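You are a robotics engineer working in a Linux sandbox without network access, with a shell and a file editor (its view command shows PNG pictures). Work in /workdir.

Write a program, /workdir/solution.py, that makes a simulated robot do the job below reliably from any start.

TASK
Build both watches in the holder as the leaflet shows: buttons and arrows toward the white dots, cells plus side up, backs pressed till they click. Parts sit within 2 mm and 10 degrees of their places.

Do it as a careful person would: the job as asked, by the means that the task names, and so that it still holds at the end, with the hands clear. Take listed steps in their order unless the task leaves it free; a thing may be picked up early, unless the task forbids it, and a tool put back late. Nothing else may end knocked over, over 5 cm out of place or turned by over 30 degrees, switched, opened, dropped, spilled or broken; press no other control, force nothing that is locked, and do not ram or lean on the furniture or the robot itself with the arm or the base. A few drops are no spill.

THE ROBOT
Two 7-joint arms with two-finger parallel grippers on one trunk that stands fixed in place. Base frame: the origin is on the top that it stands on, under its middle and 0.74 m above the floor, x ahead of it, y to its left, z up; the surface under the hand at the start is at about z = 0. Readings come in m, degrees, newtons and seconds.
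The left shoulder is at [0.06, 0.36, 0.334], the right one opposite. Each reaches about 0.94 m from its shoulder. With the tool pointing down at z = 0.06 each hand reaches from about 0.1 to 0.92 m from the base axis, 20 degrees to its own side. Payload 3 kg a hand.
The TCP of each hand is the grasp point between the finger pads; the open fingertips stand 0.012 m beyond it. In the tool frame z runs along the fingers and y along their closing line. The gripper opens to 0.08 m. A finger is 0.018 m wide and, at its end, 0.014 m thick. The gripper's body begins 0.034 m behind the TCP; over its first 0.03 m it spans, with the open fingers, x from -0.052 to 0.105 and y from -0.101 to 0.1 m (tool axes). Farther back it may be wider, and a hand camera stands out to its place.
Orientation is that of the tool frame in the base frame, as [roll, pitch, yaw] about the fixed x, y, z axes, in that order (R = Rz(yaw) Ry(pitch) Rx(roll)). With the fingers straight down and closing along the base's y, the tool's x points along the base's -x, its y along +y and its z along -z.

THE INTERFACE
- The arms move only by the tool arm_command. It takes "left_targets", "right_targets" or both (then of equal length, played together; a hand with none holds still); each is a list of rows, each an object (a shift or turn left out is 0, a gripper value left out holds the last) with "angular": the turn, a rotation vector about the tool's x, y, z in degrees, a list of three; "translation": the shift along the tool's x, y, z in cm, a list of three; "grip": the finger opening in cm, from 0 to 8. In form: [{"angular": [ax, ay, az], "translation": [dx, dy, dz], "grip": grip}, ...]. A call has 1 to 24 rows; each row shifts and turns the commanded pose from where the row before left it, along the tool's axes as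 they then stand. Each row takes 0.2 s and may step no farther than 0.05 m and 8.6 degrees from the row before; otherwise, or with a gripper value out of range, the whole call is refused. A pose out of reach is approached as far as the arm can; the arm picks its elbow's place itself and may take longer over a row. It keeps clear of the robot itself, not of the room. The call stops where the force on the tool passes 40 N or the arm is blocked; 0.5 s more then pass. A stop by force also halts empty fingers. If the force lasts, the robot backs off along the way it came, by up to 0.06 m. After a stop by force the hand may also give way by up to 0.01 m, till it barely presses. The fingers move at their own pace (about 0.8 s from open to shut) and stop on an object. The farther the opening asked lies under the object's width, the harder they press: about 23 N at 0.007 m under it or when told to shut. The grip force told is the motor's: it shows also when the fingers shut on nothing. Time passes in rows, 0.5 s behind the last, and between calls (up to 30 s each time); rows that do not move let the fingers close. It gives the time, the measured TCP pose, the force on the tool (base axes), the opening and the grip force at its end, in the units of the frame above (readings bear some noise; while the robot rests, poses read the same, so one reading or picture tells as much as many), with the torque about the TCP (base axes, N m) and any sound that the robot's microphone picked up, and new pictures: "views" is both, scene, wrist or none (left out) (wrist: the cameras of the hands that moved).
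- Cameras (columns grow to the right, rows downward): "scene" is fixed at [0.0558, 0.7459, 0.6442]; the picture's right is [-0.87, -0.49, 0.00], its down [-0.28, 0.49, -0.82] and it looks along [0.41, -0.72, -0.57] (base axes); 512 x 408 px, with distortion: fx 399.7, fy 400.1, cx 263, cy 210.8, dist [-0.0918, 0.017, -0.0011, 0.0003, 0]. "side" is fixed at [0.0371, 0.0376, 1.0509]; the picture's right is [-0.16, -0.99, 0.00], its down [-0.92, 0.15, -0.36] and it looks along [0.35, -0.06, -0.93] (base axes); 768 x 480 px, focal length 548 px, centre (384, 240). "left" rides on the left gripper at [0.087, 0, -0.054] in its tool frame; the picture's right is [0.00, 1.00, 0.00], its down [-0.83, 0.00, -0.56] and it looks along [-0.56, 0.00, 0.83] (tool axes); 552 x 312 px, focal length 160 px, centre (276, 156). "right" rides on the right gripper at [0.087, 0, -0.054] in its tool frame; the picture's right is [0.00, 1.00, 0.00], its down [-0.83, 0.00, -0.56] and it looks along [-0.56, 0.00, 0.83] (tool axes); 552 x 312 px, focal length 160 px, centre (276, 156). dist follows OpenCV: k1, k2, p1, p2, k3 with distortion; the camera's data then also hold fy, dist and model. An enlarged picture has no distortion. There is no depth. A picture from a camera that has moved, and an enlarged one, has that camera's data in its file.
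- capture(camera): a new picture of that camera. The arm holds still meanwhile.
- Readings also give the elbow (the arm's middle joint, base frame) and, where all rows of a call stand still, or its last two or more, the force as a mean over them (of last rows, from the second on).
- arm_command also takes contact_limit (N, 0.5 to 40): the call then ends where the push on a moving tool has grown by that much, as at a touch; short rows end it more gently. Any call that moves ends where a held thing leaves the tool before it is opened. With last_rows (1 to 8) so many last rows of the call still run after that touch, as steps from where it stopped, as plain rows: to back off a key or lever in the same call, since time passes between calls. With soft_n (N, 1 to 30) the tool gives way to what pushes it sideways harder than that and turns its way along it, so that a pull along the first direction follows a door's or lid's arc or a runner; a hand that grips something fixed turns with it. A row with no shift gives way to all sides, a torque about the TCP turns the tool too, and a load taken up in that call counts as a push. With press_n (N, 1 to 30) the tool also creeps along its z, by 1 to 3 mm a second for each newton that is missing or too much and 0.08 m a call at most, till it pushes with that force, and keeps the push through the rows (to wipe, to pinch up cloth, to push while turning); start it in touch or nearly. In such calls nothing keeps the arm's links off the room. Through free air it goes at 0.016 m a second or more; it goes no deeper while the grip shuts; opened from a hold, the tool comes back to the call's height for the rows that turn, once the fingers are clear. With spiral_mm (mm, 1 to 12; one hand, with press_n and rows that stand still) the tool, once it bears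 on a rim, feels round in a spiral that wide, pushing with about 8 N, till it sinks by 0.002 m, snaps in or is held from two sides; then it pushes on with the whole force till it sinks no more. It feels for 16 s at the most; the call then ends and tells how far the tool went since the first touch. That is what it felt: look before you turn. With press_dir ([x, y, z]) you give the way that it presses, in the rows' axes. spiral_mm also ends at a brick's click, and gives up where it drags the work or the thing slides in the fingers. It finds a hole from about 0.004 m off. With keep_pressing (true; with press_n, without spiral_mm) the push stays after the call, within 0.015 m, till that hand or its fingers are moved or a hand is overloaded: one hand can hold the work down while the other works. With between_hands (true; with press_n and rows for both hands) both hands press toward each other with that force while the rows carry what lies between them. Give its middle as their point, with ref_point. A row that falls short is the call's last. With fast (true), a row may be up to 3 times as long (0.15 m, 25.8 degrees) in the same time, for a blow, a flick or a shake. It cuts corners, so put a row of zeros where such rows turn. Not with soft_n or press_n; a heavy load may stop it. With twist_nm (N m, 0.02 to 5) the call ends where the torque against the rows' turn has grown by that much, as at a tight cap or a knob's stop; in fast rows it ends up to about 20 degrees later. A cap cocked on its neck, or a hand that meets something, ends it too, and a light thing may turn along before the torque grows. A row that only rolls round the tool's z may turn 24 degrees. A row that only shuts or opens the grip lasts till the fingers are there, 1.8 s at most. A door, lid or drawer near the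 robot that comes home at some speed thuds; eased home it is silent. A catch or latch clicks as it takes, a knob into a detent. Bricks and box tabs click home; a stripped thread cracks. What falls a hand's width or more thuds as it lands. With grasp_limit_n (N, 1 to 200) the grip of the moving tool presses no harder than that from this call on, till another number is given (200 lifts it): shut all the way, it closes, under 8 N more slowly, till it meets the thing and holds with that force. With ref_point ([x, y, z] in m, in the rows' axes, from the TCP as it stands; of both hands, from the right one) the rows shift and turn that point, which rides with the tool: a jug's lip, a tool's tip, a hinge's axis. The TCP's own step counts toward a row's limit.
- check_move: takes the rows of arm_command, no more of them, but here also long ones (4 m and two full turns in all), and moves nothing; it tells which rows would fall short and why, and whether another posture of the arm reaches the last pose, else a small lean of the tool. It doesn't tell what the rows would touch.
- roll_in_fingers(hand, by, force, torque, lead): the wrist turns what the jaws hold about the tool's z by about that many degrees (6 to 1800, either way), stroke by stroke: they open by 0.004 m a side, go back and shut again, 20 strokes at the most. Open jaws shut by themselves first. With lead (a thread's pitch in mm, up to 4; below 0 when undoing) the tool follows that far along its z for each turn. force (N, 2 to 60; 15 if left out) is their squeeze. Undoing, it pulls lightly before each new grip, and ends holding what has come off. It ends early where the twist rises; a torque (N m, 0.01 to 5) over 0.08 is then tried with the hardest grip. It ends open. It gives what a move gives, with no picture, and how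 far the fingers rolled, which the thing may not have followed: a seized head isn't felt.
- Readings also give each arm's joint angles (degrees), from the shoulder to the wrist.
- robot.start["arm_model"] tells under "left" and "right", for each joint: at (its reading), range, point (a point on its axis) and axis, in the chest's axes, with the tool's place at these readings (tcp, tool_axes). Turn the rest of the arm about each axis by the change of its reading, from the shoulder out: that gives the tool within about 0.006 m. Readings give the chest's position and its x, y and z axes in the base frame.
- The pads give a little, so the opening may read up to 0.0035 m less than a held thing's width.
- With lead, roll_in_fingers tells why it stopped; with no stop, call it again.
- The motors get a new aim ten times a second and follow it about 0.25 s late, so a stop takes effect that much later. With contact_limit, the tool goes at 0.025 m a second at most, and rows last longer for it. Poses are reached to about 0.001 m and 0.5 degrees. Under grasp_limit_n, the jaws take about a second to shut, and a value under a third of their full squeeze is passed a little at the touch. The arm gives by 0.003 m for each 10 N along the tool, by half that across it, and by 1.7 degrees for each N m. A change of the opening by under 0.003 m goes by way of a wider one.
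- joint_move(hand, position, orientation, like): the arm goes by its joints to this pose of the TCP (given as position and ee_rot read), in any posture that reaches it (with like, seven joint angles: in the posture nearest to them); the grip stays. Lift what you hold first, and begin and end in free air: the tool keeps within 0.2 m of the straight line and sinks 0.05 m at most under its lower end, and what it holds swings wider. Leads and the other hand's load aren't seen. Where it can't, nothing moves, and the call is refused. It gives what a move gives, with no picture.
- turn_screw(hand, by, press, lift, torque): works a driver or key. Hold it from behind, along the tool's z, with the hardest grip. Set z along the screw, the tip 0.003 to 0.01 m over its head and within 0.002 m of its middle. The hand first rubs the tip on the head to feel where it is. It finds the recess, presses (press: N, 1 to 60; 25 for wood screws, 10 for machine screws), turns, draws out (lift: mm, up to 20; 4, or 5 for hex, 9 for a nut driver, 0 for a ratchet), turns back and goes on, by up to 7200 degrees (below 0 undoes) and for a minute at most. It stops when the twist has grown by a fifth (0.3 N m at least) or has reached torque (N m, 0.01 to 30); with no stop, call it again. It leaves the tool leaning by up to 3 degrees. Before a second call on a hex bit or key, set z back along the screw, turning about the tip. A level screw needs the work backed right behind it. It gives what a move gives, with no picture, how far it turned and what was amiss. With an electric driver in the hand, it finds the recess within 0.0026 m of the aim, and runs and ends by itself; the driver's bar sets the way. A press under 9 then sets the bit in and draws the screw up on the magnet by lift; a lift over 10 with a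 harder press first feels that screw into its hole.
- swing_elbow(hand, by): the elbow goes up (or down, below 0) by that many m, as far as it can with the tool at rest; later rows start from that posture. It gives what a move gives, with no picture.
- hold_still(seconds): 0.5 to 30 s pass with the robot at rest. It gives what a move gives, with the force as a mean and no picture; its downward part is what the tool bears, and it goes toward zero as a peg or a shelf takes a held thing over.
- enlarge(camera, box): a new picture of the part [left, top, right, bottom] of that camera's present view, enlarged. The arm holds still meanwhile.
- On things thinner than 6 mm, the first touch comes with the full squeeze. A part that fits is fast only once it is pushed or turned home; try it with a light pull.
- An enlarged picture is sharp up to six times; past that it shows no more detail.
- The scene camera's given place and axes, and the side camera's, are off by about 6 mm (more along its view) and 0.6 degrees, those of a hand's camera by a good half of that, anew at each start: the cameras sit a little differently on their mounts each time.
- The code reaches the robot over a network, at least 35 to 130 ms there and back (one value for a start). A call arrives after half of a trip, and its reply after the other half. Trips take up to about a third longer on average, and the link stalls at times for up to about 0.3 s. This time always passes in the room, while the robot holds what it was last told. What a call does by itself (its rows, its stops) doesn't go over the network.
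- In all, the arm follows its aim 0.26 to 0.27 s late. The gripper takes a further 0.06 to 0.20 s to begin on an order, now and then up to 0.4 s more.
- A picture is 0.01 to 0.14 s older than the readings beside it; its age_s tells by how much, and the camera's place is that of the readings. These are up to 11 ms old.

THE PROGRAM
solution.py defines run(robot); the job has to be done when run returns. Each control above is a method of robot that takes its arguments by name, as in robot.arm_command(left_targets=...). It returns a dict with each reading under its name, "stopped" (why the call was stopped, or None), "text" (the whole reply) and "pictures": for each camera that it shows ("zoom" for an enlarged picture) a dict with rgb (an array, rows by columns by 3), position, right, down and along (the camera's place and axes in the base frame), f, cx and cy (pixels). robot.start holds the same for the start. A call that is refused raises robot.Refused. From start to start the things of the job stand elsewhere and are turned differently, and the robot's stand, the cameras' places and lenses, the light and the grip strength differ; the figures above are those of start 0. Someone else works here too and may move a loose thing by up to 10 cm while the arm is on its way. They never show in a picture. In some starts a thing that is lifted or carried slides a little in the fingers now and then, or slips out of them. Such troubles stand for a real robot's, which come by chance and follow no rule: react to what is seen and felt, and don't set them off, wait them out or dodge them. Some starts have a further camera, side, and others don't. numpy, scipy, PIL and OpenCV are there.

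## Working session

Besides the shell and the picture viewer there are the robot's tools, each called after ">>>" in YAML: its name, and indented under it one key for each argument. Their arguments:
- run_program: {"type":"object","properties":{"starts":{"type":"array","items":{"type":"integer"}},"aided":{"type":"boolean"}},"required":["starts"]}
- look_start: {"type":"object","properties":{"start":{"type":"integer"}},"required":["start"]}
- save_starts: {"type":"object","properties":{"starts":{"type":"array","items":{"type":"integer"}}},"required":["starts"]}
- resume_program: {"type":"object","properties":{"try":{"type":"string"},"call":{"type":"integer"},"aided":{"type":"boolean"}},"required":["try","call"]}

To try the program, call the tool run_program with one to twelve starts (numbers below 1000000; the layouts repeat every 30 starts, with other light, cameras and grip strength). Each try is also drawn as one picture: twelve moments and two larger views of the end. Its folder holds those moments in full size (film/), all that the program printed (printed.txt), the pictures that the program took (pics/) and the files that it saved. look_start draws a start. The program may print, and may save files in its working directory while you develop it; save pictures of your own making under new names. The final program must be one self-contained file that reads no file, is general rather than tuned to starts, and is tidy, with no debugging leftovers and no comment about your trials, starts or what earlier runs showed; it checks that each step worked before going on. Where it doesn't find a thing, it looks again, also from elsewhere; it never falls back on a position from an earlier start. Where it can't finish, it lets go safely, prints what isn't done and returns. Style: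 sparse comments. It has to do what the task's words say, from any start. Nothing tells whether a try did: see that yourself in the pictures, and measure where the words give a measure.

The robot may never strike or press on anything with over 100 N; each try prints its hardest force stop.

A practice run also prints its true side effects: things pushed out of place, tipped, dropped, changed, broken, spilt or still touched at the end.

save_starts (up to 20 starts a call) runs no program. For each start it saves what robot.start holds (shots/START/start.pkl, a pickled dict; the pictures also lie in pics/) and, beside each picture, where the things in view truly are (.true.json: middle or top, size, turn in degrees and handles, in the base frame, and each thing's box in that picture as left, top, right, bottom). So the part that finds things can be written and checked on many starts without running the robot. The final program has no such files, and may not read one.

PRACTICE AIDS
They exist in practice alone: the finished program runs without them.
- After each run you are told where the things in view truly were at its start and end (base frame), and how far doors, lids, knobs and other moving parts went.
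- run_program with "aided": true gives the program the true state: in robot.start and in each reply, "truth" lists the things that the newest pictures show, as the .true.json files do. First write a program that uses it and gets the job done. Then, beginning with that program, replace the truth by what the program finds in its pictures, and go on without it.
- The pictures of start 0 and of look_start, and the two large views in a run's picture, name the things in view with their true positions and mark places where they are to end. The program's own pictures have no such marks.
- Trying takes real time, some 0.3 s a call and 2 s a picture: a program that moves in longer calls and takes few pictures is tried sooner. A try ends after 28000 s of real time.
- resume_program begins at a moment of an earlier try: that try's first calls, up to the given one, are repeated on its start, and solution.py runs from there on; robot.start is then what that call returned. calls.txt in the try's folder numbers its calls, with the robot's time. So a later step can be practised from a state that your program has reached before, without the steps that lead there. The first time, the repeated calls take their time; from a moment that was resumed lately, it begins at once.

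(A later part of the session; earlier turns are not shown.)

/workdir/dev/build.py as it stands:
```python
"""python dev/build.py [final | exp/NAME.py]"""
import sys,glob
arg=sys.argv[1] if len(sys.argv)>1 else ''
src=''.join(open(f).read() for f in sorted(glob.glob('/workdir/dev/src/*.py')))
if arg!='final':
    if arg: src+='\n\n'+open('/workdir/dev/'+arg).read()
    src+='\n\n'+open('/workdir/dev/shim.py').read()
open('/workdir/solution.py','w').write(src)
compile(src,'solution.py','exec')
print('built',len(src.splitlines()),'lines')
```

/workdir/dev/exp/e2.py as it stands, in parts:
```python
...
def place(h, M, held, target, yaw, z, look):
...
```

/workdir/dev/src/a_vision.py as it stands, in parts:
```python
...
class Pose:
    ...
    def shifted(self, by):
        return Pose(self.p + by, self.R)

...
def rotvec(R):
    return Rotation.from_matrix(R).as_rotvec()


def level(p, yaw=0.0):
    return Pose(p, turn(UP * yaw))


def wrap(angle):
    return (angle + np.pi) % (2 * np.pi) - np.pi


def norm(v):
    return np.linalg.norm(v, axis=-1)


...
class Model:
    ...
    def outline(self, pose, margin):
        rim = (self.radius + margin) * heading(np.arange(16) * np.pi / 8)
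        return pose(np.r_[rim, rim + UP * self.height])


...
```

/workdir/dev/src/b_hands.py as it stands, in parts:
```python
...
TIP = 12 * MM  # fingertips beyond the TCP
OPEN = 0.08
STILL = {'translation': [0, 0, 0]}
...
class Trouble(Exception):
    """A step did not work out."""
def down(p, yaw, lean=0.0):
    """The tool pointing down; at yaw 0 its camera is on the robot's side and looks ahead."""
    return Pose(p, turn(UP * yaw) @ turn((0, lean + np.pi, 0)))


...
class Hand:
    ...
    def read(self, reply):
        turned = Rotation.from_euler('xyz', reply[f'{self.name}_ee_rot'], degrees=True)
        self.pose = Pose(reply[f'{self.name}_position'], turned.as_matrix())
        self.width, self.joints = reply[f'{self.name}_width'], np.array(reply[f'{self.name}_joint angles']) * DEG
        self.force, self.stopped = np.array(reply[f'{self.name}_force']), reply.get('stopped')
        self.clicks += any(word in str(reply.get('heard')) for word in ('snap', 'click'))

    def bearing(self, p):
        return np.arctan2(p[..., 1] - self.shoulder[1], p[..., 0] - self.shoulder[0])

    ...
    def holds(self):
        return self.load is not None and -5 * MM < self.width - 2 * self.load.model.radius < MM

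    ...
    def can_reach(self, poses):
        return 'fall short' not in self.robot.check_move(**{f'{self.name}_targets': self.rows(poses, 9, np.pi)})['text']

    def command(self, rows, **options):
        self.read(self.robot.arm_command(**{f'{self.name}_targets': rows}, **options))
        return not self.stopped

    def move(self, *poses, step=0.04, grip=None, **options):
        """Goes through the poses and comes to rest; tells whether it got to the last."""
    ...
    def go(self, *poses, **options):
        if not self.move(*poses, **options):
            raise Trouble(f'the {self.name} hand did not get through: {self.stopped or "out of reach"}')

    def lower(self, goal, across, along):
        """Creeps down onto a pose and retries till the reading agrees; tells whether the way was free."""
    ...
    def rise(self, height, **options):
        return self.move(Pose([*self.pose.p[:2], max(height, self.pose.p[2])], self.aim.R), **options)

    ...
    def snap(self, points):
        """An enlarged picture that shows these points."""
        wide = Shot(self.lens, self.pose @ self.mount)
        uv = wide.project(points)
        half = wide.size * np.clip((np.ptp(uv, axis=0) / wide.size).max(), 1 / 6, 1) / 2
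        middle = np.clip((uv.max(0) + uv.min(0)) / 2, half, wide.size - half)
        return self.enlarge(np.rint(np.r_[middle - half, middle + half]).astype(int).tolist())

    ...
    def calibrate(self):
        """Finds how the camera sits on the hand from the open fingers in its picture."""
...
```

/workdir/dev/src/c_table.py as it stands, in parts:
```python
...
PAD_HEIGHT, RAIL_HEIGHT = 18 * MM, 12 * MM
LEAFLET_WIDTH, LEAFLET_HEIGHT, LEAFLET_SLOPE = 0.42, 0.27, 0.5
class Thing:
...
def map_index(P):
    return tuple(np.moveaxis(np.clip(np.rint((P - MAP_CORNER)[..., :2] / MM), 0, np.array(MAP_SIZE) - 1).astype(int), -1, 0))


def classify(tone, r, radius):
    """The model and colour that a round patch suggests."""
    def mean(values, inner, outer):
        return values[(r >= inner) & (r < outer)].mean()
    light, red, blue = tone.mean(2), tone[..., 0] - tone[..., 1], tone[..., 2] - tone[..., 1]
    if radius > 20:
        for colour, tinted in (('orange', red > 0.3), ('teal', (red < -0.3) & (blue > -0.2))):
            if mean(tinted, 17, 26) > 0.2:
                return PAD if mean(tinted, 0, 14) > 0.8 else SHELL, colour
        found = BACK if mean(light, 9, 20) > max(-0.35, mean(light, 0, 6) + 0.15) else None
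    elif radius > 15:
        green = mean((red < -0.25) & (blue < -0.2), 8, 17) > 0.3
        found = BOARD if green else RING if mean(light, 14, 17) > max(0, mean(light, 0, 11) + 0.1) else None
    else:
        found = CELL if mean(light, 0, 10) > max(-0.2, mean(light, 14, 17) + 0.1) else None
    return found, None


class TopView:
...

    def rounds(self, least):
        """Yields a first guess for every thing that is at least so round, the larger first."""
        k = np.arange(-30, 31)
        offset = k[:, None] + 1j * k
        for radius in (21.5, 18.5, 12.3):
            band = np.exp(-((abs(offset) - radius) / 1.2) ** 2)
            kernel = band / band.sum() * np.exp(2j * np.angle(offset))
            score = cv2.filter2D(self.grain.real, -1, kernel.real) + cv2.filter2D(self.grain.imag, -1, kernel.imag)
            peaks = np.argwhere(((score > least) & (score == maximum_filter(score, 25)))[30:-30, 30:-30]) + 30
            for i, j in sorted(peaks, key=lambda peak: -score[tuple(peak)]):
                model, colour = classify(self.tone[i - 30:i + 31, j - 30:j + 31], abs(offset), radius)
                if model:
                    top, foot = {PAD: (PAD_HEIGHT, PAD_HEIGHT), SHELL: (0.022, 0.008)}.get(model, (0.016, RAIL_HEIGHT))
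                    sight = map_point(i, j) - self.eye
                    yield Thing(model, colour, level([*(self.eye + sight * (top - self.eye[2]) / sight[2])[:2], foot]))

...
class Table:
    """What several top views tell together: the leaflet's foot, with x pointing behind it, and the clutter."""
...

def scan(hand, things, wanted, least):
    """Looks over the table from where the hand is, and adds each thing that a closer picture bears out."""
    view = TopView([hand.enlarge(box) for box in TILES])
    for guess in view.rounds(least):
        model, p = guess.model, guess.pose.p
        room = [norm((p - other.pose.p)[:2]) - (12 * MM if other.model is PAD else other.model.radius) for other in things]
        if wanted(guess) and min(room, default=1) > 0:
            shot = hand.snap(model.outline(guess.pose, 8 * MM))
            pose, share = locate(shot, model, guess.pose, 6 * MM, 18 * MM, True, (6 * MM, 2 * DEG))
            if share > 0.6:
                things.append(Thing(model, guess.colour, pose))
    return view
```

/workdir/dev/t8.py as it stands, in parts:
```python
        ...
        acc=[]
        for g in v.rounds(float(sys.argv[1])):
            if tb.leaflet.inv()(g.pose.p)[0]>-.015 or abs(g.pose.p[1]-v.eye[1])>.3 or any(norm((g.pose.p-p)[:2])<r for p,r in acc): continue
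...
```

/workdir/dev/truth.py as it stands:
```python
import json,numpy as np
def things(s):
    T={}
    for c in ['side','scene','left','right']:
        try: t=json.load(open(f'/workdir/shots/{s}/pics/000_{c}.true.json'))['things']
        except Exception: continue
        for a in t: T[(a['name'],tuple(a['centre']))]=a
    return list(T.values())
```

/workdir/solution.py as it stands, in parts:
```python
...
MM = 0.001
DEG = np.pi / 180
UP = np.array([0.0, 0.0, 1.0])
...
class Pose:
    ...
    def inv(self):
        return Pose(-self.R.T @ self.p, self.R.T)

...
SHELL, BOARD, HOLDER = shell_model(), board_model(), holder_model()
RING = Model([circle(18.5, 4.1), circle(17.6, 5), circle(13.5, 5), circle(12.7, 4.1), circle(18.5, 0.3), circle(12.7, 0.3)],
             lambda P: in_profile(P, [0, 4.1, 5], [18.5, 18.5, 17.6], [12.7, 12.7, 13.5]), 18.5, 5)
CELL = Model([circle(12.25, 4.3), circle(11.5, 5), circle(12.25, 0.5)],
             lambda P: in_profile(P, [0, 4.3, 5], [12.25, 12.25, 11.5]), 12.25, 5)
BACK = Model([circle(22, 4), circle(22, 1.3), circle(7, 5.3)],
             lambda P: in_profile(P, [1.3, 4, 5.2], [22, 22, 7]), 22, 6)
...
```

```bash
cd /workdir && python - <<'E'
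s=open('dev/src/c_table.py').read()
s=s.replace("mean(light, 9, 20) > max(-0.35, mean(light, 0, 6) + 0.15)","mean(light, 8, 12) > max(-0.35, mean(light, 0, 6) + 0.15)")
s=s.replace('''    def rounds(self, least):
        """Yields a first guess for every thing that is at least so round, the larger first."""''','''    def rounds(self):
        """Yields a first guess for every round thing, the larger first."""''').replace('score > least','score > 0.35')
s=s.replace('def scan(hand, things, wanted, least):','def scan(hand, things, wanted):').replace('view.rounds(least):','view.rounds():')
open('dev/src/c_table.py','w').write(s)
s=open('dev/t8.py').read().replace('v.rounds(float(sys.argv[1]))','v.rounds()'); open('dev/t8.py','w').write(s)
E
python dev/t8.py | sed 's/.*missed/missed/' | cut -c1-100
cat > dev/src/d_plan.py <<'E'


# ---------------------------------------------------------------- planning
# A stance is a row of x, y, z, yaw and lean of the tool pointing down.

CRUISE = 0.075
YAWS = np.arange(-300, 301, 5) * DEG
LEANS = np.array([0, 4, -4, 8, -8]) * DEG
BODY = np.array([(x, y, -0.034) for x in np.linspace(-0.052, 0.105, 5) for y in np.linspace(-0.101, 0.101, 5)])
TOO_COSTLY = 12

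# Height of the fingertips above a part's foot in the grip, and of its foot above the pad when built in.
TIPS = {SHELL: 10.5 * MM, BOARD: 1.1 * MM, RING: 1.5 * MM, CELL: 1.5 * MM, BACK: 1.9 * MM}
SEAT = {SHELL: 0.0, BOARD: 2 * MM, RING: 6 * MM, CELL: 6 * MM, BACK: 13.7 * MM}


def stances(p, yaw, lean):
    return np.stack(np.broadcast_arrays(*p, yaw, lean), -1)


def stance_pose(stance):
    return down(stance[:3], *stance[3:])


def grasp_pose(model, p, yaw, lean):
    tool = down(p + UP * (TIPS[model] + 5 * MM * abs(np.sin(lean))), yaw, lean)
    return tool @ Pose((0, 0, -TIP))


def margin(hand, leaflet, stance):
    """How far each stance is from the nearest limit: reach, the last joint's range, the leaflet, the robot itself."""
    p, yaw, lean = stance[:, :3], stance[:, 3], stance[:, 4]
    R = Rotation.from_euler('yz', np.c_[lean + np.pi, yaw]).as_matrix()
    reach = norm((p - 0.21 * R[:, :, 2] - hand.shoulder)[:, :2])
    twist = hand.side * (yaw - hand.bearing(p)) / DEG
    body = p[:, None] + BODY @ R.transpose(0, 2, 1)
    x, y, z = np.moveaxis(leaflet.inv()(body), -1, 0)
    page = np.max([z * LEAFLET_SLOPE - x, abs(y) - LEAFLET_WIDTH / 2 - 0.025, z - LEAFLET_HEIGHT], axis=0)
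    other_arm, post = norm(body[..., :2] + hand.shoulder[:2] * [-1, 1]) - 0.085, norm(body[..., :2]) - 0.02
    return np.min([reach - 0.28, 0.8 - reach, (twist + 195) * MM, (105 - twist) * MM,
                   page.min(1), other_arm.min(1), post.min(1)], axis=0)


def route(hand, leaflet, goal):
    """Poses from the hand's stance to another, by way of a point with room to turn where that is needed."""
    start = np.r_[hand.pose.p, hand.yaw, hand.lean]
    height = 2 * CRUISE if max(start[2], goal[2]) > 2 * CRUISE else min(goal[2], CRUISE)
    first, last = (np.r_[end[:2], max(end[2], height), end[3:]] for end in (start, goal))
    middle = (first + last) / 2
    ways = [[first, middle, middle, last]]
    for x in np.arange(0.15, 0.46, 0.05):
        for y in np.arange(-0.3, 0.31, 0.1):
            ways.append([first, np.r_[x, y, middle[2:]], np.r_[x, y, middle[2:]], last])
            ways.append([first, np.r_[x, y, middle[2], first[3:]], np.r_[x, y, middle[2], last[3:]], last])
    ways = np.array(ways)
    legs = np.diff(ways, axis=1)
    along = ways[:, :-1, None] + legs[:, :, None] * np.linspace(0, 1, 10)[:, None]
    margins = margin(hand, leaflet, along.reshape(-1, 5)).reshape(len(ways), -1)
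    shortfall = np.maximum(min(0.01, margins[0, 0], margins[0, -1]) - margins.min(1), 0)
    effort = np.maximum(norm(legs[..., :3]), 0.25 * abs(legs[..., 3])).sum(1) + norm(legs[..., :3]).sum(1)
    way = [start, *ways[(effort + 200 * shortfall).argmin()], goal]
    return [stance_pose(stance) for a, b in zip(way, way[1:]) if norm(b - a) > 1e-6
            for stance in np.linspace(a, b, int(abs(b[3] - a[3]) / (120 * DEG)) + 2)[1:]] or [stance_pose(goal)]


class Planner:
    """Prices the ways of standing over a place; what has failed once is barred."""

    def __init__(self):
        self.table, self.barred = None, []

    def stand_cost(self, hand, p, yaws, lean):
        cost = np.exp(np.minimum(-margin(hand, self.table.leaflet, stances(p, yaws, lean)) / (6 * MM), 20))
        cost += 0.1 * abs(yaws - hand.bearing(p) / 2) + 0.08 * abs(lean) / DEG
        for who, where, yaw, leaning in self.barred:
            if who is hand and norm((where - p)[:2]) < 0.02 and abs(leaning - lean) < DEG:
                cost += TOO_COSTLY * (abs(yaws - yaw) < 18 * DEG)
        return cost

    def finger_cost(self, part, others, yaws):
        """What the fingers would meet beside the part."""
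        x, y = np.meshgrid(np.arange(-10, 11, 2) * MM, part.model.radius + np.arange(6, 22) * MM)
        spots = np.r_[(x + 1j * y).ravel(), (x - 1j * y).ravel()] * np.exp(1j * yaws)[:, None]
        spots = part.pose.p + np.stack([spots.real, spots.imag, 0 * spots.real], -1)
        tips = part.pose.p[2] + TIPS[part.model]
        cost = (8 if tips < RAIL_HEIGHT + MM else 1) * self.table.busy[map_index(spots)].mean(1)
        for other in others:
            if other.pose.p[2] + other.model.height > tips:
                local = abs(other.pose.inv()(spots))
                if other.model is PAD:
                    hit = (local[..., :2] < (0.045, 0.039)).all(-1) if tips < PAD_HEIGHT else norm(local[..., :2] - (0.0184, 0.0206)) < 5 * MM
                else:
                    hit = norm(local[..., :2]) < other.model.radius + (5 if other.model is SHELL else 1) * MM
                cost += 2 * hit.any(1) + 10 * hit.mean(1)
        if part.model is SHELL:
            cost += 0.5 * np.maximum(34 - np.arcsin(abs(np.cos(yaws - part.pose.yaw))) / DEG, 0)
        return cost

    def place_cost(self, hand, part, target, grip_yaws, lean):
        """For each yaw of the grip, the cheapest cost and yaw of setting the part at the target."""
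        yaws = YAWS + (wrap(target.yaw - part.pose.yaw + grip_yaws[0] - YAWS[0]) if part.model.keyed else 0)
        turns = yaws - grip_yaws[:, None]
        cost = self.stand_cost(hand, grasp_pose(part.model, target.p, 0, 0).p, yaws, lean) + 0.15 * abs(turns)
        if part.model.keyed:
            cost[abs(wrap(part.pose.yaw + turns - target.yaw)) > DEG] = np.inf
        return cost.min(1), yaws[cost.argmin(1)]

    def grip(self, hands, part, others, target):
        """The cheapest grip as (cost, hand, yaw, lean); one that can't go straight to the target pays for a regrip."""
        fingers, options = self.finger_cost(part, others, YAWS), []
        for hand in hands:
            for lean in LEANS:
                cost = fingers + self.stand_cost(hand, grasp_pose(part.model, part.pose.p, 0, 0).p, YAWS, lean)
                cost += np.minimum(self.place_cost(hand, part, target, YAWS, lean)[0], TOO_COSTLY) + 0.15 * hand.parked
                options.append((cost.min(), hand, YAWS[cost.argmin()], lean))
        return min(options, key=lambda option: option[0])

    def stand(self, hands, p, leans=LEANS):
        """The cheapest way to stand at a point, as (cost, hand, yaw, lean)."""
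        options = []
        for hand in hands:
            for lean in leans:
                cost = self.stand_cost(hand, p, YAWS, lean) + (0.5 if hand.parked else 0.2 * abs(YAWS - hand.yaw))
                options.append((cost.min(), hand, YAWS[cost.argmin()], lean))
        return min(options, key=lambda option: option[0])

    def free_spot(self, hands, things, near):
        """A bare place on the table with room for either hand."""
        grid = np.stack(np.meshgrid(np.arange(0.15, 0.5, 0.01), np.arange(-0.3, 0.3, 0.01), [0]), -1).reshape(-1, 3)
        room = distance_transform_edt(~self.table.busy)[map_index(grid)] * MM
        for thing in things:
            room = np.minimum(room, norm((grid - thing.pose.p)[:, :2]) - thing.model.radius - 0.02 * (thing.model is PAD))
        free = [margin(hand, self.table.leaflet, stances((grid + UP * 0.02).T, yaw * DEG, 0))
                for hand in hands for yaw in (-60, 0, 60)]
        return grid[(np.minimum(room, 0.055) + 0.5 * np.minimum(free, 0.01).mean(0) - 0.01 * norm(grid - near)).argmax()]
E
cat > dev/src/e_job.py <<'E'


# ---------------------------------------------------------------- the job

ORDER = (SHELL, BOARD, RING, CELL, BACK)
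STATIONS = ((0.32, -0.15), (0.32, 0.27)), ((0.38, 0.06), (0.36, 0.5), (0.24, 0.06), (0.36, -0.42))
CLICKED = 12.7 * MM


class Watch:
    """One of the holder's two places: the pose of its pad, or of the shell on it, and the parts built in."""

    def __init__(self, colour):
        self.colour, self.pose, self.parts = colour, None, []

    def screens(self):
        return [(model.solid, self.pose.shifted(UP * SEAT[model])) for model in self.parts]

    def thing(self, model):
        return Thing(model, self.colour, self.pose)


class Job:
    def __init__(self, robot):
        self.hands = [Hand(robot, name) for name in ('left', 'right')]
        self.watches = [Watch('orange'), Watch('teal')]
        self.planner, self.loose, self.hand = Planner(), [], self.hands[0]

    # ---- getting about

    def travel(self, stance, then=None, **options):
        """Takes the working hand to a stance, unless that or the pose to follow is out of its reach."""
        poses = route(self.hand, self.planner.table.leaflet if self.planner.table else level((0.4, 0, 0)), stance)
        if then and not self.hand.can_reach([*poses, then]):
            self.planner.barred.append((self.hand, then.p, *stance[3:]))
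            return False
        self.hand.go(*poses, **options)
        self.hand.lean = stance[4]
        return True

    def park(self):
        if not self.hand.parked:
            self.travel(stances((0.355, 0.566 * self.hand.side, 0.33), 0, 0), grip=OPEN)
            self.hand.parked = True

    def use(self, hand):
        if hand is not self.hand:
            self.park()
            self.hand = hand

    def hover(self, p, **options):
        """Brings whichever hand suits over a point that its TCP is to reach."""
        for _ in range(12):
            _, hand, yaw, lean = self.planner.stand(self.hands, p)
            self.use(hand)
            if self.travel(stances((*p[:2], CRUISE), yaw, lean), down(p, yaw, lean), **options):
                return
        raise Trouble('no hand reaches the holder')

    def obstacles(self):
        return self.loose + [watch.thing(model) for watch in self.watches for model in [PAD, *watch.parts[:1]]]

    # ---- finding things

    def prepare(self):
        for self.hand in self.hands:
            self.hand.go(down((*self.hand.pose.p[:2], 0.33), 0), down((0.355, 0.566 * self.hand.side, 0.33), 0), grip=OPEN)
            for yaw in (0, 25, -25, 50):
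                self.hand.go(down(self.hand.aim.p - self.hand.sag, yaw * DEG * self.hand.side))
                if self.hand.calibrate():
                    break
            self.hand.parked = True

    def survey(self):
        """Looks the table over, from more places if something is missing."""
        things, views = [], []
        for stations in STATIONS:
            stations = sorted(stations, key=lambda xy: abs(xy[1] - self.hand.pose.p[1]))
            for number, xy in enumerate(stations):
                if len(views) >= 2 and not self.missing():
                    return
                if norm(xy - self.hand.shoulder[:2]) > 0.72:
                    if self.hand.holds():
                        continue
                    self.use(next(hand for hand in self.hands if hand is not self.hand))
                self.travel(stances((*xy, 0.33), 0, 20 * DEG))

                def wanted(guess):
                    p = guess.pose.p
                    away = [norm(p[:2] - place) for place in stations[number:]]
                    return away[0] < min(0.35, *(np.array(away) + 0.03)) and norm(p[:2]) > 0.06
                views.append(scan(self.hand, things, wanted))
                if len(views) >= 2:
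                    self.planner.table = Table(views)
                    self.take_stock(things)

    def take_stock(self, things):
        things = [thing for thing in things if self.planner.table.leaflet.inv()(thing.pose.p)[0] < 0
                  or abs(self.planner.table.leaflet.inv()(thing.pose.p)[1]) > LEAFLET_WIDTH / 2]
        found = {}
        for watch in self.watches:
            for thing in things:
                if thing.colour == watch.colour and thing.model is (SHELL if watch.parts else PAD):
                    found[watch] = thing
                    watch.pose = level(thing.pose.p, thing.pose.yaw)
        for watch, other, side in ((*self.watches, 1), (*self.watches[::-1], -1)):
            if watch not in found and other in found:
                watch.pose = other.pose @ Pose((0.09 * side, 0, 0))
        self.loose = [thing for thing in things if thing.model is not PAD and thing not in found.values()]

    def missing(self):
        if self.watches[0].pose is None:
            return ['holder']
        known = [thing.model for thing in self.loose] + [model for watch in self.watches for model in watch.parts]
        known += [self.hand.load.model] if self.hand.holds() else []
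        return [model.name for model in ORDER if known.count(model) < 2]

    def see(self, part, span, turning=False):
        """Updates a loose part's pose from where the hand stands."""
        shot = self.hand.snap(part.model.outline(part.pose, span + 5 * MM))
        pose, share = locate(shot, part.model, part.pose, span, 2 * span, turning, (2 * MM, 3 * DEG))
        if share < 0.65:
            raise Trouble(f'the {part.model.name} is not where it was')
        part.pose = pose

    def see_load(self, watch=None, span=0.0):
        """Updates the pose of what the hand holds, and of the watch that it is meant for, from one picture."""
        hand, load = self.hand, self.hand.load
        if not hand.holds():
            raise Trouble(f'the {load.model.name} has left the fingers')
        part = hand.pose @ load.pose
        base = SHELL if watch and watch.parts else PAD
        shot = hand.snap(np.vstack([load.model.outline(part, 6 * MM), *([base.outline(watch.pose, span + 4 * MM)] if watch else [])]))
        shot.screens += watch.screens() if watch else []
        part, share = locate(shot, load.model, part, 4 * MM, 5 * MM)
        if share < 0.55:
            raise Trouble(f'the {load.model.name} sits badly in the fingers')
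        load.pose = hand.pose.inv() @ part
        if watch:
            shot.screens = [shot.screens[0], (load.model.solid, part), *watch.screens()[1:]]
            self.see_base(shot, watch, base, span)

    def see_base(self, shot, watch, base, span):
        slack = (max(span / 4, 0.4 * MM), 0.5 * DEG + 1.5 * DEG * (span > 2 * MM))
        pose, share = locate(shot, base, watch.pose, span, span, slack=slack)
        if share > 0.6:
            watch.pose = pose
        elif span > 2 * MM:
            raise Trouble('the holder is not where it was')

    def inspect(self, watch, model):
        """The pose of the part in the watch's place, relative to the pad or shell; None if it isn't seen there."""
        shot = self.hand.snap(PAD.outline(watch.pose, 6 * MM))
        part = watch.pose.shifted(UP * SEAT[model])
        fingers = shot.screens
        if model is SHELL:
            part, share = locate(shot, SHELL, part, 4 * MM, 4 * MM, True)
            shot.screens = fingers + [(SHELL.solid, part)] * (share > 0.6)
            self.see_base(shot, watch, PAD, 3 * MM)
        else:
            shot.screens = fingers + watch.screens()[1:] + [(model.solid, part)]
            self.see_base(shot, watch, SHELL, 5 * MM)
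            shot.screens = fingers + watch.screens()
            part, share = locate(shot, model, watch.pose.shifted(UP * SEAT[model]), 2 * MM, 3 * MM, True, (MM, 3 * DEG))
        return watch.pose.inv() @ part if share > 0.6 else None

    # ---- handling

    def fetch(self, part, watch):
        for _ in range(20):
            others = [thing for thing in self.obstacles() if thing is not part]
            _, hand, yaw, lean = self.planner.grip(self.hands, part, others, watch.pose)
            self.use(hand)
            before, grasp = part.pose, grasp_pose(part.model, part.pose.p, yaw, lean)
            if self.travel(stances((*grasp.p[:2], CRUISE), yaw, lean), grasp, grip=2 * part.model.radius + 10 * MM):
                self.see(part, 8 * MM, True)
                if abs(wrap(part.pose.yaw - before.yaw)) < 8 * DEG or not part.model.keyed:
                    if self.pick(part, yaw, lean):
                        return
                    self.planner.barred += [(h, grasp.p, yaw + k * np.pi, leaning)
                                            for h in self.hands for k in range(-3, 4) for leaning in LEANS]
        raise Trouble(f'no grip on the {part.model.name} works')

    def pick(self, part, yaw, lean):
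        hand, model = self.hand, part.model
        hand.go(grasp_pose(model, part.pose.p, yaw, lean).shifted(UP * (model.height - TIPS[model] + 4 * MM)), step=0.02)
        self.see(part, 2 * MM)
        grasp = grasp_pose(model, part.pose.p, yaw, lean)
        if not hand.lower(grasp, 1.2 * MM, 0.6 * MM) and hand.pose.p[2] > grasp.p[2] + 0.7 * MM:
            hand.rise(CRUISE)
            return False
        hand.load = Thing(model, part.colour, hand.pose.inv() @ part.pose)
        self.loose.remove(part)
        hand.grip(0)
        hand.rise(CRUISE, step=0.015)
        self.see_load()
        return True

    def deliver(self, watch):
        """Builds the held part in; if this grip won't do for that, sets it aside to be taken anew."""
        hand, load = self.hand, self.hand.load
        for _ in range(6):
            part = Thing(load.model, load.colour, hand.pose @ load.pose)
            cost, yaw = np.ravel(self.planner.place_cost(hand, part, watch.pose, np.array([hand.yaw]), hand.lean))
            if cost > TOO_COSTLY or part.pose.tilt > 7 * DEG:
                break
            goal = self.release_pose(watch, yaw)
            if self.travel(stances((*goal.p[:2], CRUISE), yaw, hand.lean), goal, step=0.03):
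                return self.put(watch, yaw)
        self.set_aside(watch.pose.p)

    def release_pose(self, watch, yaw):
        """The tool's pose with the held part over its seat, as low as the fingers allow."""
        load, lean = self.hand.load, self.hand.lean
        if load.model.keyed:
            yaw += wrap(watch.pose.yaw - (down((0, 0, 0), yaw, lean) @ load.pose).yaw)
        tool = down((0, 0, 0), yaw, lean)
        foot = tool(load.pose.p)
        height = SEAT[load.model] + 0.3 * MM
        if load.model is not SHELL:
            height = max(height, SHELL.height + 0.7 * MM + foot[2] + TIP + 9 * MM * abs(np.sin(lean)))
        return tool.shifted(watch.pose.p + UP * height - foot)

    def put(self, watch, yaw):
        hand, model = self.hand, self.hand.load.model
        self.see_load(watch, 7 * MM)
        hand.go(self.release_pose(watch, yaw).shifted(UP * (11 if model is SHELL else 5) * MM), step=0.015)
        self.see_load(watch, 2 * MM)
        for attempt in range(5):
            goal = self.release_pose(watch, yaw)
            hand.lower(goal, 0.45 * MM, 0.6 * MM)
            self.see_load(watch, MM)
            goal = self.release_pose(watch, yaw)
            miss, twist = goal.p - hand.pose.p, norm(rotvec(goal.R.T @ hand.pose.R))
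            if norm(miss[:2]) < (0.6 + 0.1 * attempt) * MM and miss[2] > -1.5 * MM and twist < 1.5 * DEG:
                break
            hand.go(goal.shifted(UP * 4 * MM))
        else:
            raise Trouble(f'the {model.name} does not go in')
        self.release()
        self.confirm(watch, model)

    def release(self):
        self.hand.grip(2 * self.hand.load.model.radius + 7 * MM)
        self.hand.load = None
        self.hand.rise(CRUISE, step=0.015)

    def set_aside(self, near):
        hand, load = self.hand, self.hand.load
        for _ in range(6):
            spot = self.planner.free_spot(self.hands, self.obstacles(), near)
            p = grasp_pose(load.model, spot, 0, 0).p
            _, _, yaw, lean = self.planner.stand([hand], p, [hand.lean])
            if self.travel(stances((*p[:2], CRUISE), yaw, lean), down(p, yaw, lean), step=0.03):
                break
        hand.go(down(p + UP * 0.018, hand.yaw, lean), step=0.015)
        hand.move(down(p - UP * 4 * MM, hand.yaw, lean), step=1.5 * MM, contact_limit=3)
        part = Thing(load.model, load.colour, hand.pose @ load.pose)
        part.pose = level(part.pose.p, part.pose.yaw)
        self.release()
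        self.loose.append(part)
        self.see(part, 8 * MM, True)

    def confirm(self, watch, model):
        seen = self.inspect(watch, model)
        if not seated(model, seen):
            raise Trouble(f'the {model.name} of the {watch.colour} watch is not seated')
        if model is SHELL:
            watch.pose = watch.pose @ seen
        watch.parts.append(model)

    def press(self, watch):
        """Presses the back with the shut fingertips, harder step by step, till it clicks."""
        crown = SEAT[BACK] + BACK.height + TIP
        self.hover(watch.pose.p + UP * crown, grip=0.05)
        hand, clicks = self.hand, self.hand.clicks
        back = self.inspect(watch, BACK)
        if back is None:
            raise Trouble(f'the back of the {watch.colour} watch is gone')
        above = down(watch.pose(back.p) + UP * (BACK.height + 3 * MM), hand.yaw, hand.lean) @ Pose((0, 0, -TIP))
        hand.go(above.shifted(UP * 0.01), step=0.015, grip=0)
        hand.lower(above, 0.8 * MM, MM)
        hand.move(above.shifted(-UP * 7 * MM), step=MM, contact_limit=3)
        for force in (11, 15, 20, 26):
            hand.command([STILL] * 6, press_n=force, press_dir=(-UP @ hand.pose.R).tolist())
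            if hand.clicks > clicks:
                break
        hand.aim = hand.pose
        hand.rise(CRUISE, step=0.015)
        hand.grip(0.05)
        back = self.inspect(watch, BACK)
        watch.clicked = seated(BACK, back) and (hand.clicks > clicks or back.p[2] < CLICKED + 0.4 * MM)
        if not watch.clicked:
            raise Trouble(f'the back of the {watch.colour} watch has not clicked')

    # ---- the leaflet's steps

    def advance(self, model):
        """Takes one part of this kind a step nearer to its place."""
        waiting = [watch for watch in self.watches if model not in watch.parts]
        if not self.hand.holds():
            pairs = [(part, watch) for part in self.loose for watch in waiting
                     if part.model is model and part.colour in (None, watch.colour)]
            if not pairs:
                raise Trouble(f'a {model.name} is missing')
            part, self.target = min(pairs, key=lambda pair: norm(pair[0].pose.p - pair[1].pose.p))
            self.fetch(part, self.target)
        self.deliver(self.target)

    def recover(self):
        hand = self.hand
        hand.rise(CRUISE, step=0.015)
        if not hand.holds():
            hand.load = None
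            hand.grip(OPEN)
        self.survey()

    def work(self):
        self.prepare()
        self.survey()
        if self.watches[0].pose is None:
            raise Trouble('the holder is nowhere to be seen')
        patience = 8
        for model in ORDER:
            while True:
                try:
                    unpressed = [watch for watch in self.watches if BACK in watch.parts and not watch.clicked]
                    if unpressed and not self.hand.holds():
                        self.press(unpressed[0])
                    elif any(model not in watch.parts for watch in self.watches):
                        self.advance(model)
                    else:
                        break
                except Trouble as trouble:
                    patience -= 1
                    if not patience:
                        raise
                    print(f'Looking again: {trouble}.')
                    self.recover()


def seated(model, offset):
    return (offset is not None and norm(offset.p[:2]) < 1.8 * MM and offset.tilt < 3.5 * DEG
            and -2 * MM < offset.p[2] - SEAT[model] < 1.3 * MM and (not model.keyed or abs(offset.yaw) < 7 * DEG))


def run(robot):
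    job = Job(robot)
    try:
        job.work()
        print('Both watches are built.')
    except Trouble as trouble:
        print(f'Not done: {trouble}.')
    job.park()
E
sed -i 's/self.colour, self.pose, self.parts = colour, None, \[\]/self.colour, self.pose, self.parts, self.clicked = colour, None, [], False/' dev/src/e_job.py
cat > dev/shim.py <<'E'
# ---- debug shim
import pickle as _pk, sys as _sys, time as _time, traceback as _tb
np.set_printoptions(precision=1, suppress=True, linewidth=200)
LOG, _TR, _SPY = [], open('trace.txt', 'w'), []
def show(p): return 'None' if p is None else f'{p.p*1000} y{p.yaw/DEG:.1f} t{p.R[:2,2]/DEG}'
def _callers(k=2, n=4):
    f = _sys._getframe(k); names = []
    while f and len(names) < n:
        if f.f_code.co_name not in ('snap', 'go', 'wrapped', 'locate', '<genexpr>', 'command', 'call'): names.append(f.f_code.co_name)
        f = f.f_back
    return names
def note(*a): print(f'{_SPY[0].t:6.1f} c{_SPY[0].n}', *a, file=_TR, flush=True)
_enlarge = Hand.enlarge
def _logged_enlarge(self, box):
    shot = _enlarge(self, box); shot.index = len(LOG)
    LOG.append(dict(hand=self.name, jpg=cv2.imencode('.png', np.uint8(shot.rgb)[..., ::-1])[1], f=shot.f, centre=shot.centre, tool=(self.pose.p, self.pose.R),
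                    mount=(self.mount.p, self.mount.R), width=self.width, by=_callers(), t=self.robot.t, call=self.robot.n, truth=self.robot.last.get('truth'), fits=[]))
    return shot
Hand.enlarge = _logged_enlarge
_locate = locate
def locate(shot, model, pose, *a, **k):
    out, share = _locate(shot, model, pose, *a, **k)
    if hasattr(shot, 'index'):
        LOG[shot.index]['fits'].append((model.name.upper(), (pose.p, pose.R), (out.p, out.R), share))
        note(f'  #{shot.index}', '<'.join(_callers(2, 2)), model.name, show(out), f'{share:.2f}', 'moved', (out.p - pose.p) * 1000)
    return out, share
_move = Hand.move
def _logged_move(self, *poses, **k):
    ok = _move(self, *poses, **k)
    note('  move', self.name[0], '<'.join(_callers(2, 2)), ok, self.pose.p * 1000, f'y{self.yaw/DEG:.0f} err', (self.pose.p - poses[-1].p) * 1000, 'sag', self.sag * 1000,
         f'w{self.width*1000:.1f} F', self.force, *(['q', np.rint(self.joints / DEG).astype(int)] if _callers(2, 1) == ['travel'] else []))
    return ok
Hand.move = _logged_move
def _trace(cls, name, fmt):
    f = getattr(cls, name)
    def wrapped(self, *a, **k):
        r = f(self, *a, **k); note(name.upper(), fmt(self, r, *a)); return r
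    setattr(cls, name, wrapped)
_trace(Planner, 'grip', lambda s, r, hands, part, *a: f'{part.model.name} {part.colour} {show(part.pose)} cost {r[0]:.1f} {r[1].name} yaw {r[2]/DEG:.0f} lean {r[3]/DEG:.0f}')
_trace(Job, 'inspect', lambda s, r, w, m: f'{w.colour} {m.name} {show(r)} seated {seated(m, r)}')
_trace(Job, 'survey', lambda s, r: f'missing {s.missing()} leaflet {show(s.planner.table.leaflet)} ' + ' '.join(f'{t.model.name}{np.rint(t.pose.p*1000).astype(int)}' for t in s.loose))
_trace(Job, 'set_aside', lambda s, r, *a: '')
_trace(Hand, 'calibrate', lambda s, r: f'{s.name} {r} {s.mount.p*1000}')
class _Spy:
    def __init__(self, robot):
        self._r = robot; self.last = {}; self.n = 0; self.start = dict(robot.start); self.t = self.start.get('t', 0); _SPY.append(self)
        if 'left' not in self.start['pictures']:
            self.start['pictures'] = {n: dict(rgb=np.zeros((312, 552, 3)), f=160.5, cx=276., cy=156.) for n in ('left', 'right')}
    def __getattr__(self, k):
        a = getattr(self._r, k)
        if not callable(a) or k == 'Refused': return a
        def call(**kw):
            r = a(**kw); self.last = r; self.n += 1; self.t = r.get('t') or self.t
            if r.get('stopped'): note('STOPPED', r['stopped'])
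            if r.get('heard'): note('HEARD', r['heard'])
            if 'short' in r['text']: note('SHORT', [l for l in r['text'].split('\n') if 'short' in l])
            if 'press_n' in kw: note('PRESS', kw['press_n'], [np.array(r[f'{h}_{q}']) * s for h in ('left', 'right') if h + '_targets' in kw for q, s in (('position', 1000), ('force', 1))])
            return r
        return call
_print = print
def print(*a, **k):
    if 'file' not in k: note('PRINT', *a)
    _print(*a, **k)
_run = run
def run(robot):
    t0 = _time.time(); spy = _Spy(robot)
    try: _run(spy)
    finally:
        _pk.dump(LOG, open('log.pkl', 'wb'))
        print('sim', spy.t, 'real', round(_time.time() - t0), 'cpu', round(_time.process_time()), 'calls', spy.n, 'pictures', len(LOG))
E
python dev/build.py
```

```text
missed [] false 0 [] 4.2
missed [] false 0 [] 4.3
missed [] false 2 ['cell@back+17', 'cell@back+15'] 3.9
missed [] false 0 [] 3.3
missed [] false 0 [] 3.8
missed [] false 0 [] 3.2
missed [] false 1 ['cell@back+60'] 4.2
missed [] false 0 [] 4.0
missed [] false 0 [] 3.6
missed [] false 0 [] 3.3
missed [] false 0 [] 2.7
missed [] false 0 [] 3.0
built 1140 lines
```

>>> run_program:
  starts: [3]
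  aided: true

```text
start 3: the program ran to its end; ended at 234 s after 261 calls; force stops 0; side effects: none; picture: runs/013_start3/film.png
truly, at the start (base frame, m): twin case holder middle [0.368, 0.017, 0.013], turned -111.0 degrees; teal watch shell middle [0.278, 0.396, 0.007], turned 62.0 degrees; green display board middle [0.406, -0.15, 0.014], turned -65.0 degrees; white spacer ring middle [0.34, -0.151, 0.015], turned -90.0 degrees; coin cell middle [0.278, -0.151, 0.015], turned -90.0 degrees; orange watch shell middle [0.425, 0.369, 0.007], turned 82.0 degrees; green display board middle [0.406, -0.218, 0.014], turned -110.0 degrees; white spacer ring middle [0.34, -0.219, 0.015], turned -90.0 degrees; coin cell middle [0.278, -0.219, 0.015], turned -50.0 degrees; steel back cover middle [0.388, 0.209, 0.015], turned -90.0 degrees; steel back cover middle [0.292, 0.209, 0.015], turned -90.0 degrees; watch leaflet middle [0.624, 0.05, 0.133], turned -82.0 degrees; movement tray middle [0.34, -0.185, 0.006], turned -90.0 degrees; case tray middle [0.34, 0.245, 0.006], turned -90.0 degrees
truly, at the end (base frame, m): twin case holder middle [0.368, 0.017, 0.013], turned -111.0 degrees; teal watch shell middle [0.385, 0.044, 0.031], turned -110.0 degrees; green display board middle [0.406, -0.15, 0.014], turned -65.0 degrees; white spacer ring middle [0.34, -0.151, 0.015], turned -90.0 degrees; coin cell middle [0.278, -0.151, 0.015], turned -90.0 degrees; orange watch shell middle [0.425, 0.369, 0.007], turned 82.0 degrees; green display board middle [0.406, -0.218, 0.014], turned -110.0 degrees; white spacer ring middle [0.34, -0.219, 0.015], turned -90.0 degrees; coin cell middle [0.278, -0.219, 0.015], turned -50.0 degrees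; steel back cover middle [0.388, 0.209, 0.015], turned -90.0 degrees; steel back cover middle [0.292, 0.209, 0.015], turned -90.0 degrees
Looking again: the right hand did not get through: stopped in row 4 (right hand): the held thing left the tool; the commanded pose is now the measured one.
Looking again: the shell is not where it was.
Looking again: the shell is not where it was.
Looking again: the shell is not where it was.
Looking again: the shell is not where it was.
Looking again: the shell is not where it was.
Looking again: the shell is not where it was.
Not done: the shell is not where it was.
sim 233.8 real 318 cpu 74 calls 261 pictures 200
```

```bash
cd /workdir && grep -v 'scan<' runs/013_start3/trace.txt | head -52 | cut -c1-230
```

```text
   3.6 c1   move l prepare<work True [352.7 565.4 330.2] y0 err [-2.3 -0.6  0.2] sag [ 1.8  0.5 -0.2] w79.9 F [0.2 0.3 0.1]
   4.9 c2   move l prepare<work True [352.9 565.2 330.3] y0 err [-0.3 -0.3  0.1] sag [ 1.9  0.6 -0.2] w79.9 F [-0.1 -0.4 -0.4]
   4.9 c3 CALIBRATE left True [ 84.9  -0.  -57.1]
   8.2 c4   move r prepare<work True [ 354.5 -567.4  329.9] y0 err [-0.5 -1.4 -0.1] sag [0.2 0.6 0. ] w79.8 F [-0.6 -1.4  0.5]
   9.5 c5   move r prepare<work True [ 354.6 -567.4  330. ] y0 err [-0.2 -0.8  0. ] sag [0.3 0.9 0. ] w79.8 F [0.8 0.3 0.5]
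   9.5 c6 CALIBRATE right True [ 84.1  -0.4 -50.6]
  13.4 c7   move r travel<survey True [ 319.4 -149.   329.9] y0 err [-0.6  1.  -0.1] sag [0.5 0.5 0.1] w79.8 F [ 0.4  0.5 -0.4] q [ 11 -29  20 144  18  82  22]
  22.2 c22   move r travel<survey True [320.9 270.  330.2] y0 err [0.9 0.  0.2] sag [ 0.2  0.5 -0. ] w79.8 F [-0.3  0.1  0.6] q [37 35 36 75 -1 83 69]
  22.2 c30 SURVEY missing [] leaflet [523.4  38.7   0. ] y7.5 t[0. 0.] ring[ 339 -219   12] ring[ 339 -151   13] board[ 405 -219   12] board[ 405 -151   12] cell[ 277 -220    5] cell[ 278 -150    2] back[388 209  11] shell[425 369
  22.2 c30 GRIP shell teal [276.7 395.8  -0.7] y62.1 t[0.1 0.2] cost 1.2 right yaw 190 lean 0
  34.3 c33   move r travel<fetch True [276.6 395.4  75.2] y190 err [-0.1 -0.4  0.2] sag [ 0.2  0.7 -0.1] w56.0 F [ 0.5  0.  -0.3] q [  53   74   45   51  -46   69 -101]
  34.3 c34   #24 see<fetch shell [277.7 395.3  -0.3] y62.2 t[-0.1 -0.3] 0.92 moved [ 1.  -0.5  0.4]
  37.0 c35   move r pick<fetch True [277.  395.7  30.1] y190 err [-0.7  0.4  0.4] sag [ 0.5  0.5 -0.3] w56.0 F [-0.1  1.2 -0.9]
  37.0 c36   #25 see<pick shell [277.7 395.3  -0.1] y62.2 t[-0.1 -0.2] 0.97 moved [0.1 0.  0.3]
  39.2 c37   move r lower<pick True [277.3 395.5  22.5] y190 err [-0.4  0.2  0.1] sag [ 0.7  0.4 -0.3] w56.0 F [0.  0.  0.6]
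  42.8 c39   move r rise<pick True [276.6 394.7  74.5] y190 err [-0.7 -0.8 -0.5] sag [ 0.9  0.7 -0.1] w44.3 F [-0.8  0.6 -0.1]
  42.8 c40   #26 see_load<pick shell [276.8 394.7  51.8] y62.3 t[-0.1 -0. ] 0.96 moved [-0.2  0.2 -0.1]
  49.7 c43   move r travel<deliver True [384.8  60.8  75.4] y17 err [-0.2  0.2  0.4] sag [ 1.   0.6 -0.3] w44.3 F [-0.2  0.3  0.4] q [ 25  26  25 130 -24  29  52]
  49.7 c44   #27 see_load<put shell [384.6  60.7  52.7] y-110.9 t[0.2 0.2] 0.90 moved [ 0.   0.  -0.1]
  49.7 c44   #27 see_base<see_load pad [384.3  59.2  18.2] y-111.1 t[-0.4 -0.3] 0.95 moved [-0.5 -1.4  1.9]
  51.8 c45 STOPPED stopped in row 4 (right hand): the held thing left the tool; the commanded pose is now the measured one
  51.8 c45   move r put<deliver False [383.9  59.   52. ] y17 err [-0.5 -0.2 -0.2] sag [ 1.   0.6 -0.3] w0.1 F [-0.2 -0.4  0.4]
  51.8 c45 PRINT Looking again: the right hand did not get through: stopped in row 4 (right hand): the held thing left the tool; the commanded pose is now the measured one.
  53.2 c46   move r rise<recover True [384.6  59.1  74.6] y17 err [ 0.7  0.1 -0.4] sag [ 0.7  0.6 -0.1] w0.1 F [0.3 0.  0.4]
  58.0 c48   move r travel<survey True [ 320.4 -149.8  329.7] y-0 err [ 0.4  0.2 -0.3] sag [0.6 0.5 0. ] w80.1 F [-0.1 -0.4 -0.3] q [ 10 -29  20 144  19  82  21]
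  67.3 c63   move r travel<survey True [321.  270.9 330.4] y0 err [1.  0.9 0.4] sag [ 0.2  0.2 -0.1] w80.1 F [ 0.6  0.4 -0.3] q [37 36 36 75 -2 83 70]
  67.3 c71 SURVEY missing [] leaflet [522.6  38.1   0. ] y7.0 t[0. 0.] ring[ 339 -219   13] ring[ 339 -151   14] board[ 405 -219   13] board[ 405 -151   13] cell[ 278 -220    5] cell[ 278 -150    2] back[387 210  11] shell[388  41
  67.3 c71 GRIP shell teal [387.9  40.8   8.5] y-106.0 t[-0.9  1.8] cost 0.5 right yaw 40 lean 0
  75.4 c73   move r travel<fetch True [387.6  40.5  75. ] y40 err [-0.3 -0.3  0. ] sag [ 0.3  0.3 -0.1] w55.9 F [-0.7  0.   0. ] q [ 20  25  28 132 -26  27  29]
  75.4 c74   #50 see<fetch shell [380.3  42.2  21.2] y74.7 t[-1.1  1.6] 0.42 moved [-7.6  1.4 12.7]
  75.4 c74 PRINT Looking again: the shell is not where it was.
  77.6 c75   move r rise<recover True [387.6  40.5  75. ] y40 err [0. 0. 0.] sag [ 0.3  0.3 -0.1] w55.9 F [-0.2  0.8 -0.8]
  82.1 c77   move r travel<survey True [ 321.1 -149.3  329.6] y0 err [ 1.1  0.7 -0.4] sag [-0.2  0.   0. ] w80.0 F [0.5 0.2 0.7] q [  4 -30  26 144  21  84  19]
  90.9 c91   move r travel<survey True [319.4 268.7 329. ] y0 err [-0.6 -1.3 -1. ] sag [0.3 1.  0.8] w80.0 F [0.  0.1 0.3] q [34 37 42 76 -5 82 71]
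  90.9 c99 SURVEY missing [] leaflet [520.4  38.3   0. ] y7.5 t[0. 0.] ring[ 339 -219   13] ring[ 339 -151   13] board[ 405 -219   12] board[ 405 -151   13] cell[ 277 -220    5] cell[ 278 -150    4] back[388 209  11] shell[425 369
  90.9 c99 GRIP shell teal [385.4  44.6  16.7] y69.3 t[-0.5  2.6] cost 1.1 right yaw 15 lean 0
  98.8 c101   move r travel<fetch True [384.8  44.5  74.8] y15 err [-0.6 -0.1 -0.2] sag [0.6 1.1 0.9] w56.1 F [-0.4 -0.1  0.9] q [ 19  26  30 132 -27  28  55]
  98.8 c102   #72 see<fetch shell [397.2  50.    9. ] y-103.7 t[-1.9  2.6] 0.44 moved [11.8  5.4 -7.7]
  98.8 c102 PRINT Looking again: the shell is not where it was.
 101.0 c103   move r rise<recover True [384.8  45.   74.7] y15 err [ 0.   0.5 -0.3] sag [0.6 0.9 1. ] w56.1 F [-0.2  0.2  1.2]
 105.3 c105   move r travel<survey True [ 320.5 -149.4  330.3] y-0 err [0.5 0.6 0.3] sag [0.4 0.6 0.9] w79.9 F [ 0.  -0.1 -0.2] q [  3 -31  27 144  22  84  18]
 115.0 c122   move r travel<survey True [319.4 270.5 331.1] y-0 err [-0.6  0.5  1.1] sag [0.6 0.4 0.5] w79.9 F [ 0.7 -0.1 -0.6] q [32 38 44 75 -6 83 72]
 115.0 c130 SURVEY missing [] leaflet [520.4  38.3   0. ] y7.5 t[0. 0.] ring[ 339 -218   13] ring[ 339 -151   13] board[ 405 -219   12] board[ 405 -151   12] cell[ 277 -220    5] cell[ 277 -150    4] back[388 209  11] back[291 209
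 115.0 c130 GRIP shell teal [385.8  43.8  16. ] y69.7 t[-1.   2.8] cost 1.1 right yaw 15 lean 0
 122.7 c132   move r travel<fetch True [386.7  42.8  76. ] y15 err [ 0.9 -1.   1. ] sag [-0.2  1.2 -0.3] w56.0 F [ 0.  -0.3 -0.2] q [ 16  26  32 132 -29  28  56]
 122.7 c133   #97 see<fetch shell [396.3  51.6   5.4] y78.4 t[-1.7  3.2] 0.40 moved [ 10.5   7.8 -10.6]
 122.7 c133 PRINT Looking again: the shell is not where it was.
 125.0 c134   move r rise<recover True [386.8  42.8  76. ] y15 err [0.1 0.  0. ] sag [-0.2  1.2 -0.3] w56.0 F [-0.9  0.   0.4]
 129.5 c136   move r travel<survey True [ 319.5 -148.8  329.8] y0 err [-0.5  1.2 -0.2] sag [ 0.   0.8 -0.3] w80.1 F [-0.1  0.6 -0.8] q [  1 -31  29 144  22  84  17]
 138.9 c152   move r travel<survey True [318.7 270.4 329.2] y0 err [-1.3  0.4 -0.8] sag [1.  0.4 0.4] w80.1 F [-0.3  0.4 -0.9] q [31 39 46 75 -8 83 73]
 138.9 c160 SURVEY missing [] leaflet [520.4  38.3   0. ] y7.5 t[0. 0.] ring[ 339 -219   12] ring[ 339 -151   13] board[ 406 -219   12] board[ 405 -151   13] cell[ 278 -220    5] cell[ 278 -150    4] back[387 209  11] back[291 209
 138.9 c160 GRIP shell teal [386.   42.3  10.8] y69.5 t[0.5 0.7] cost 1.2 right yaw 45 lean 0
```

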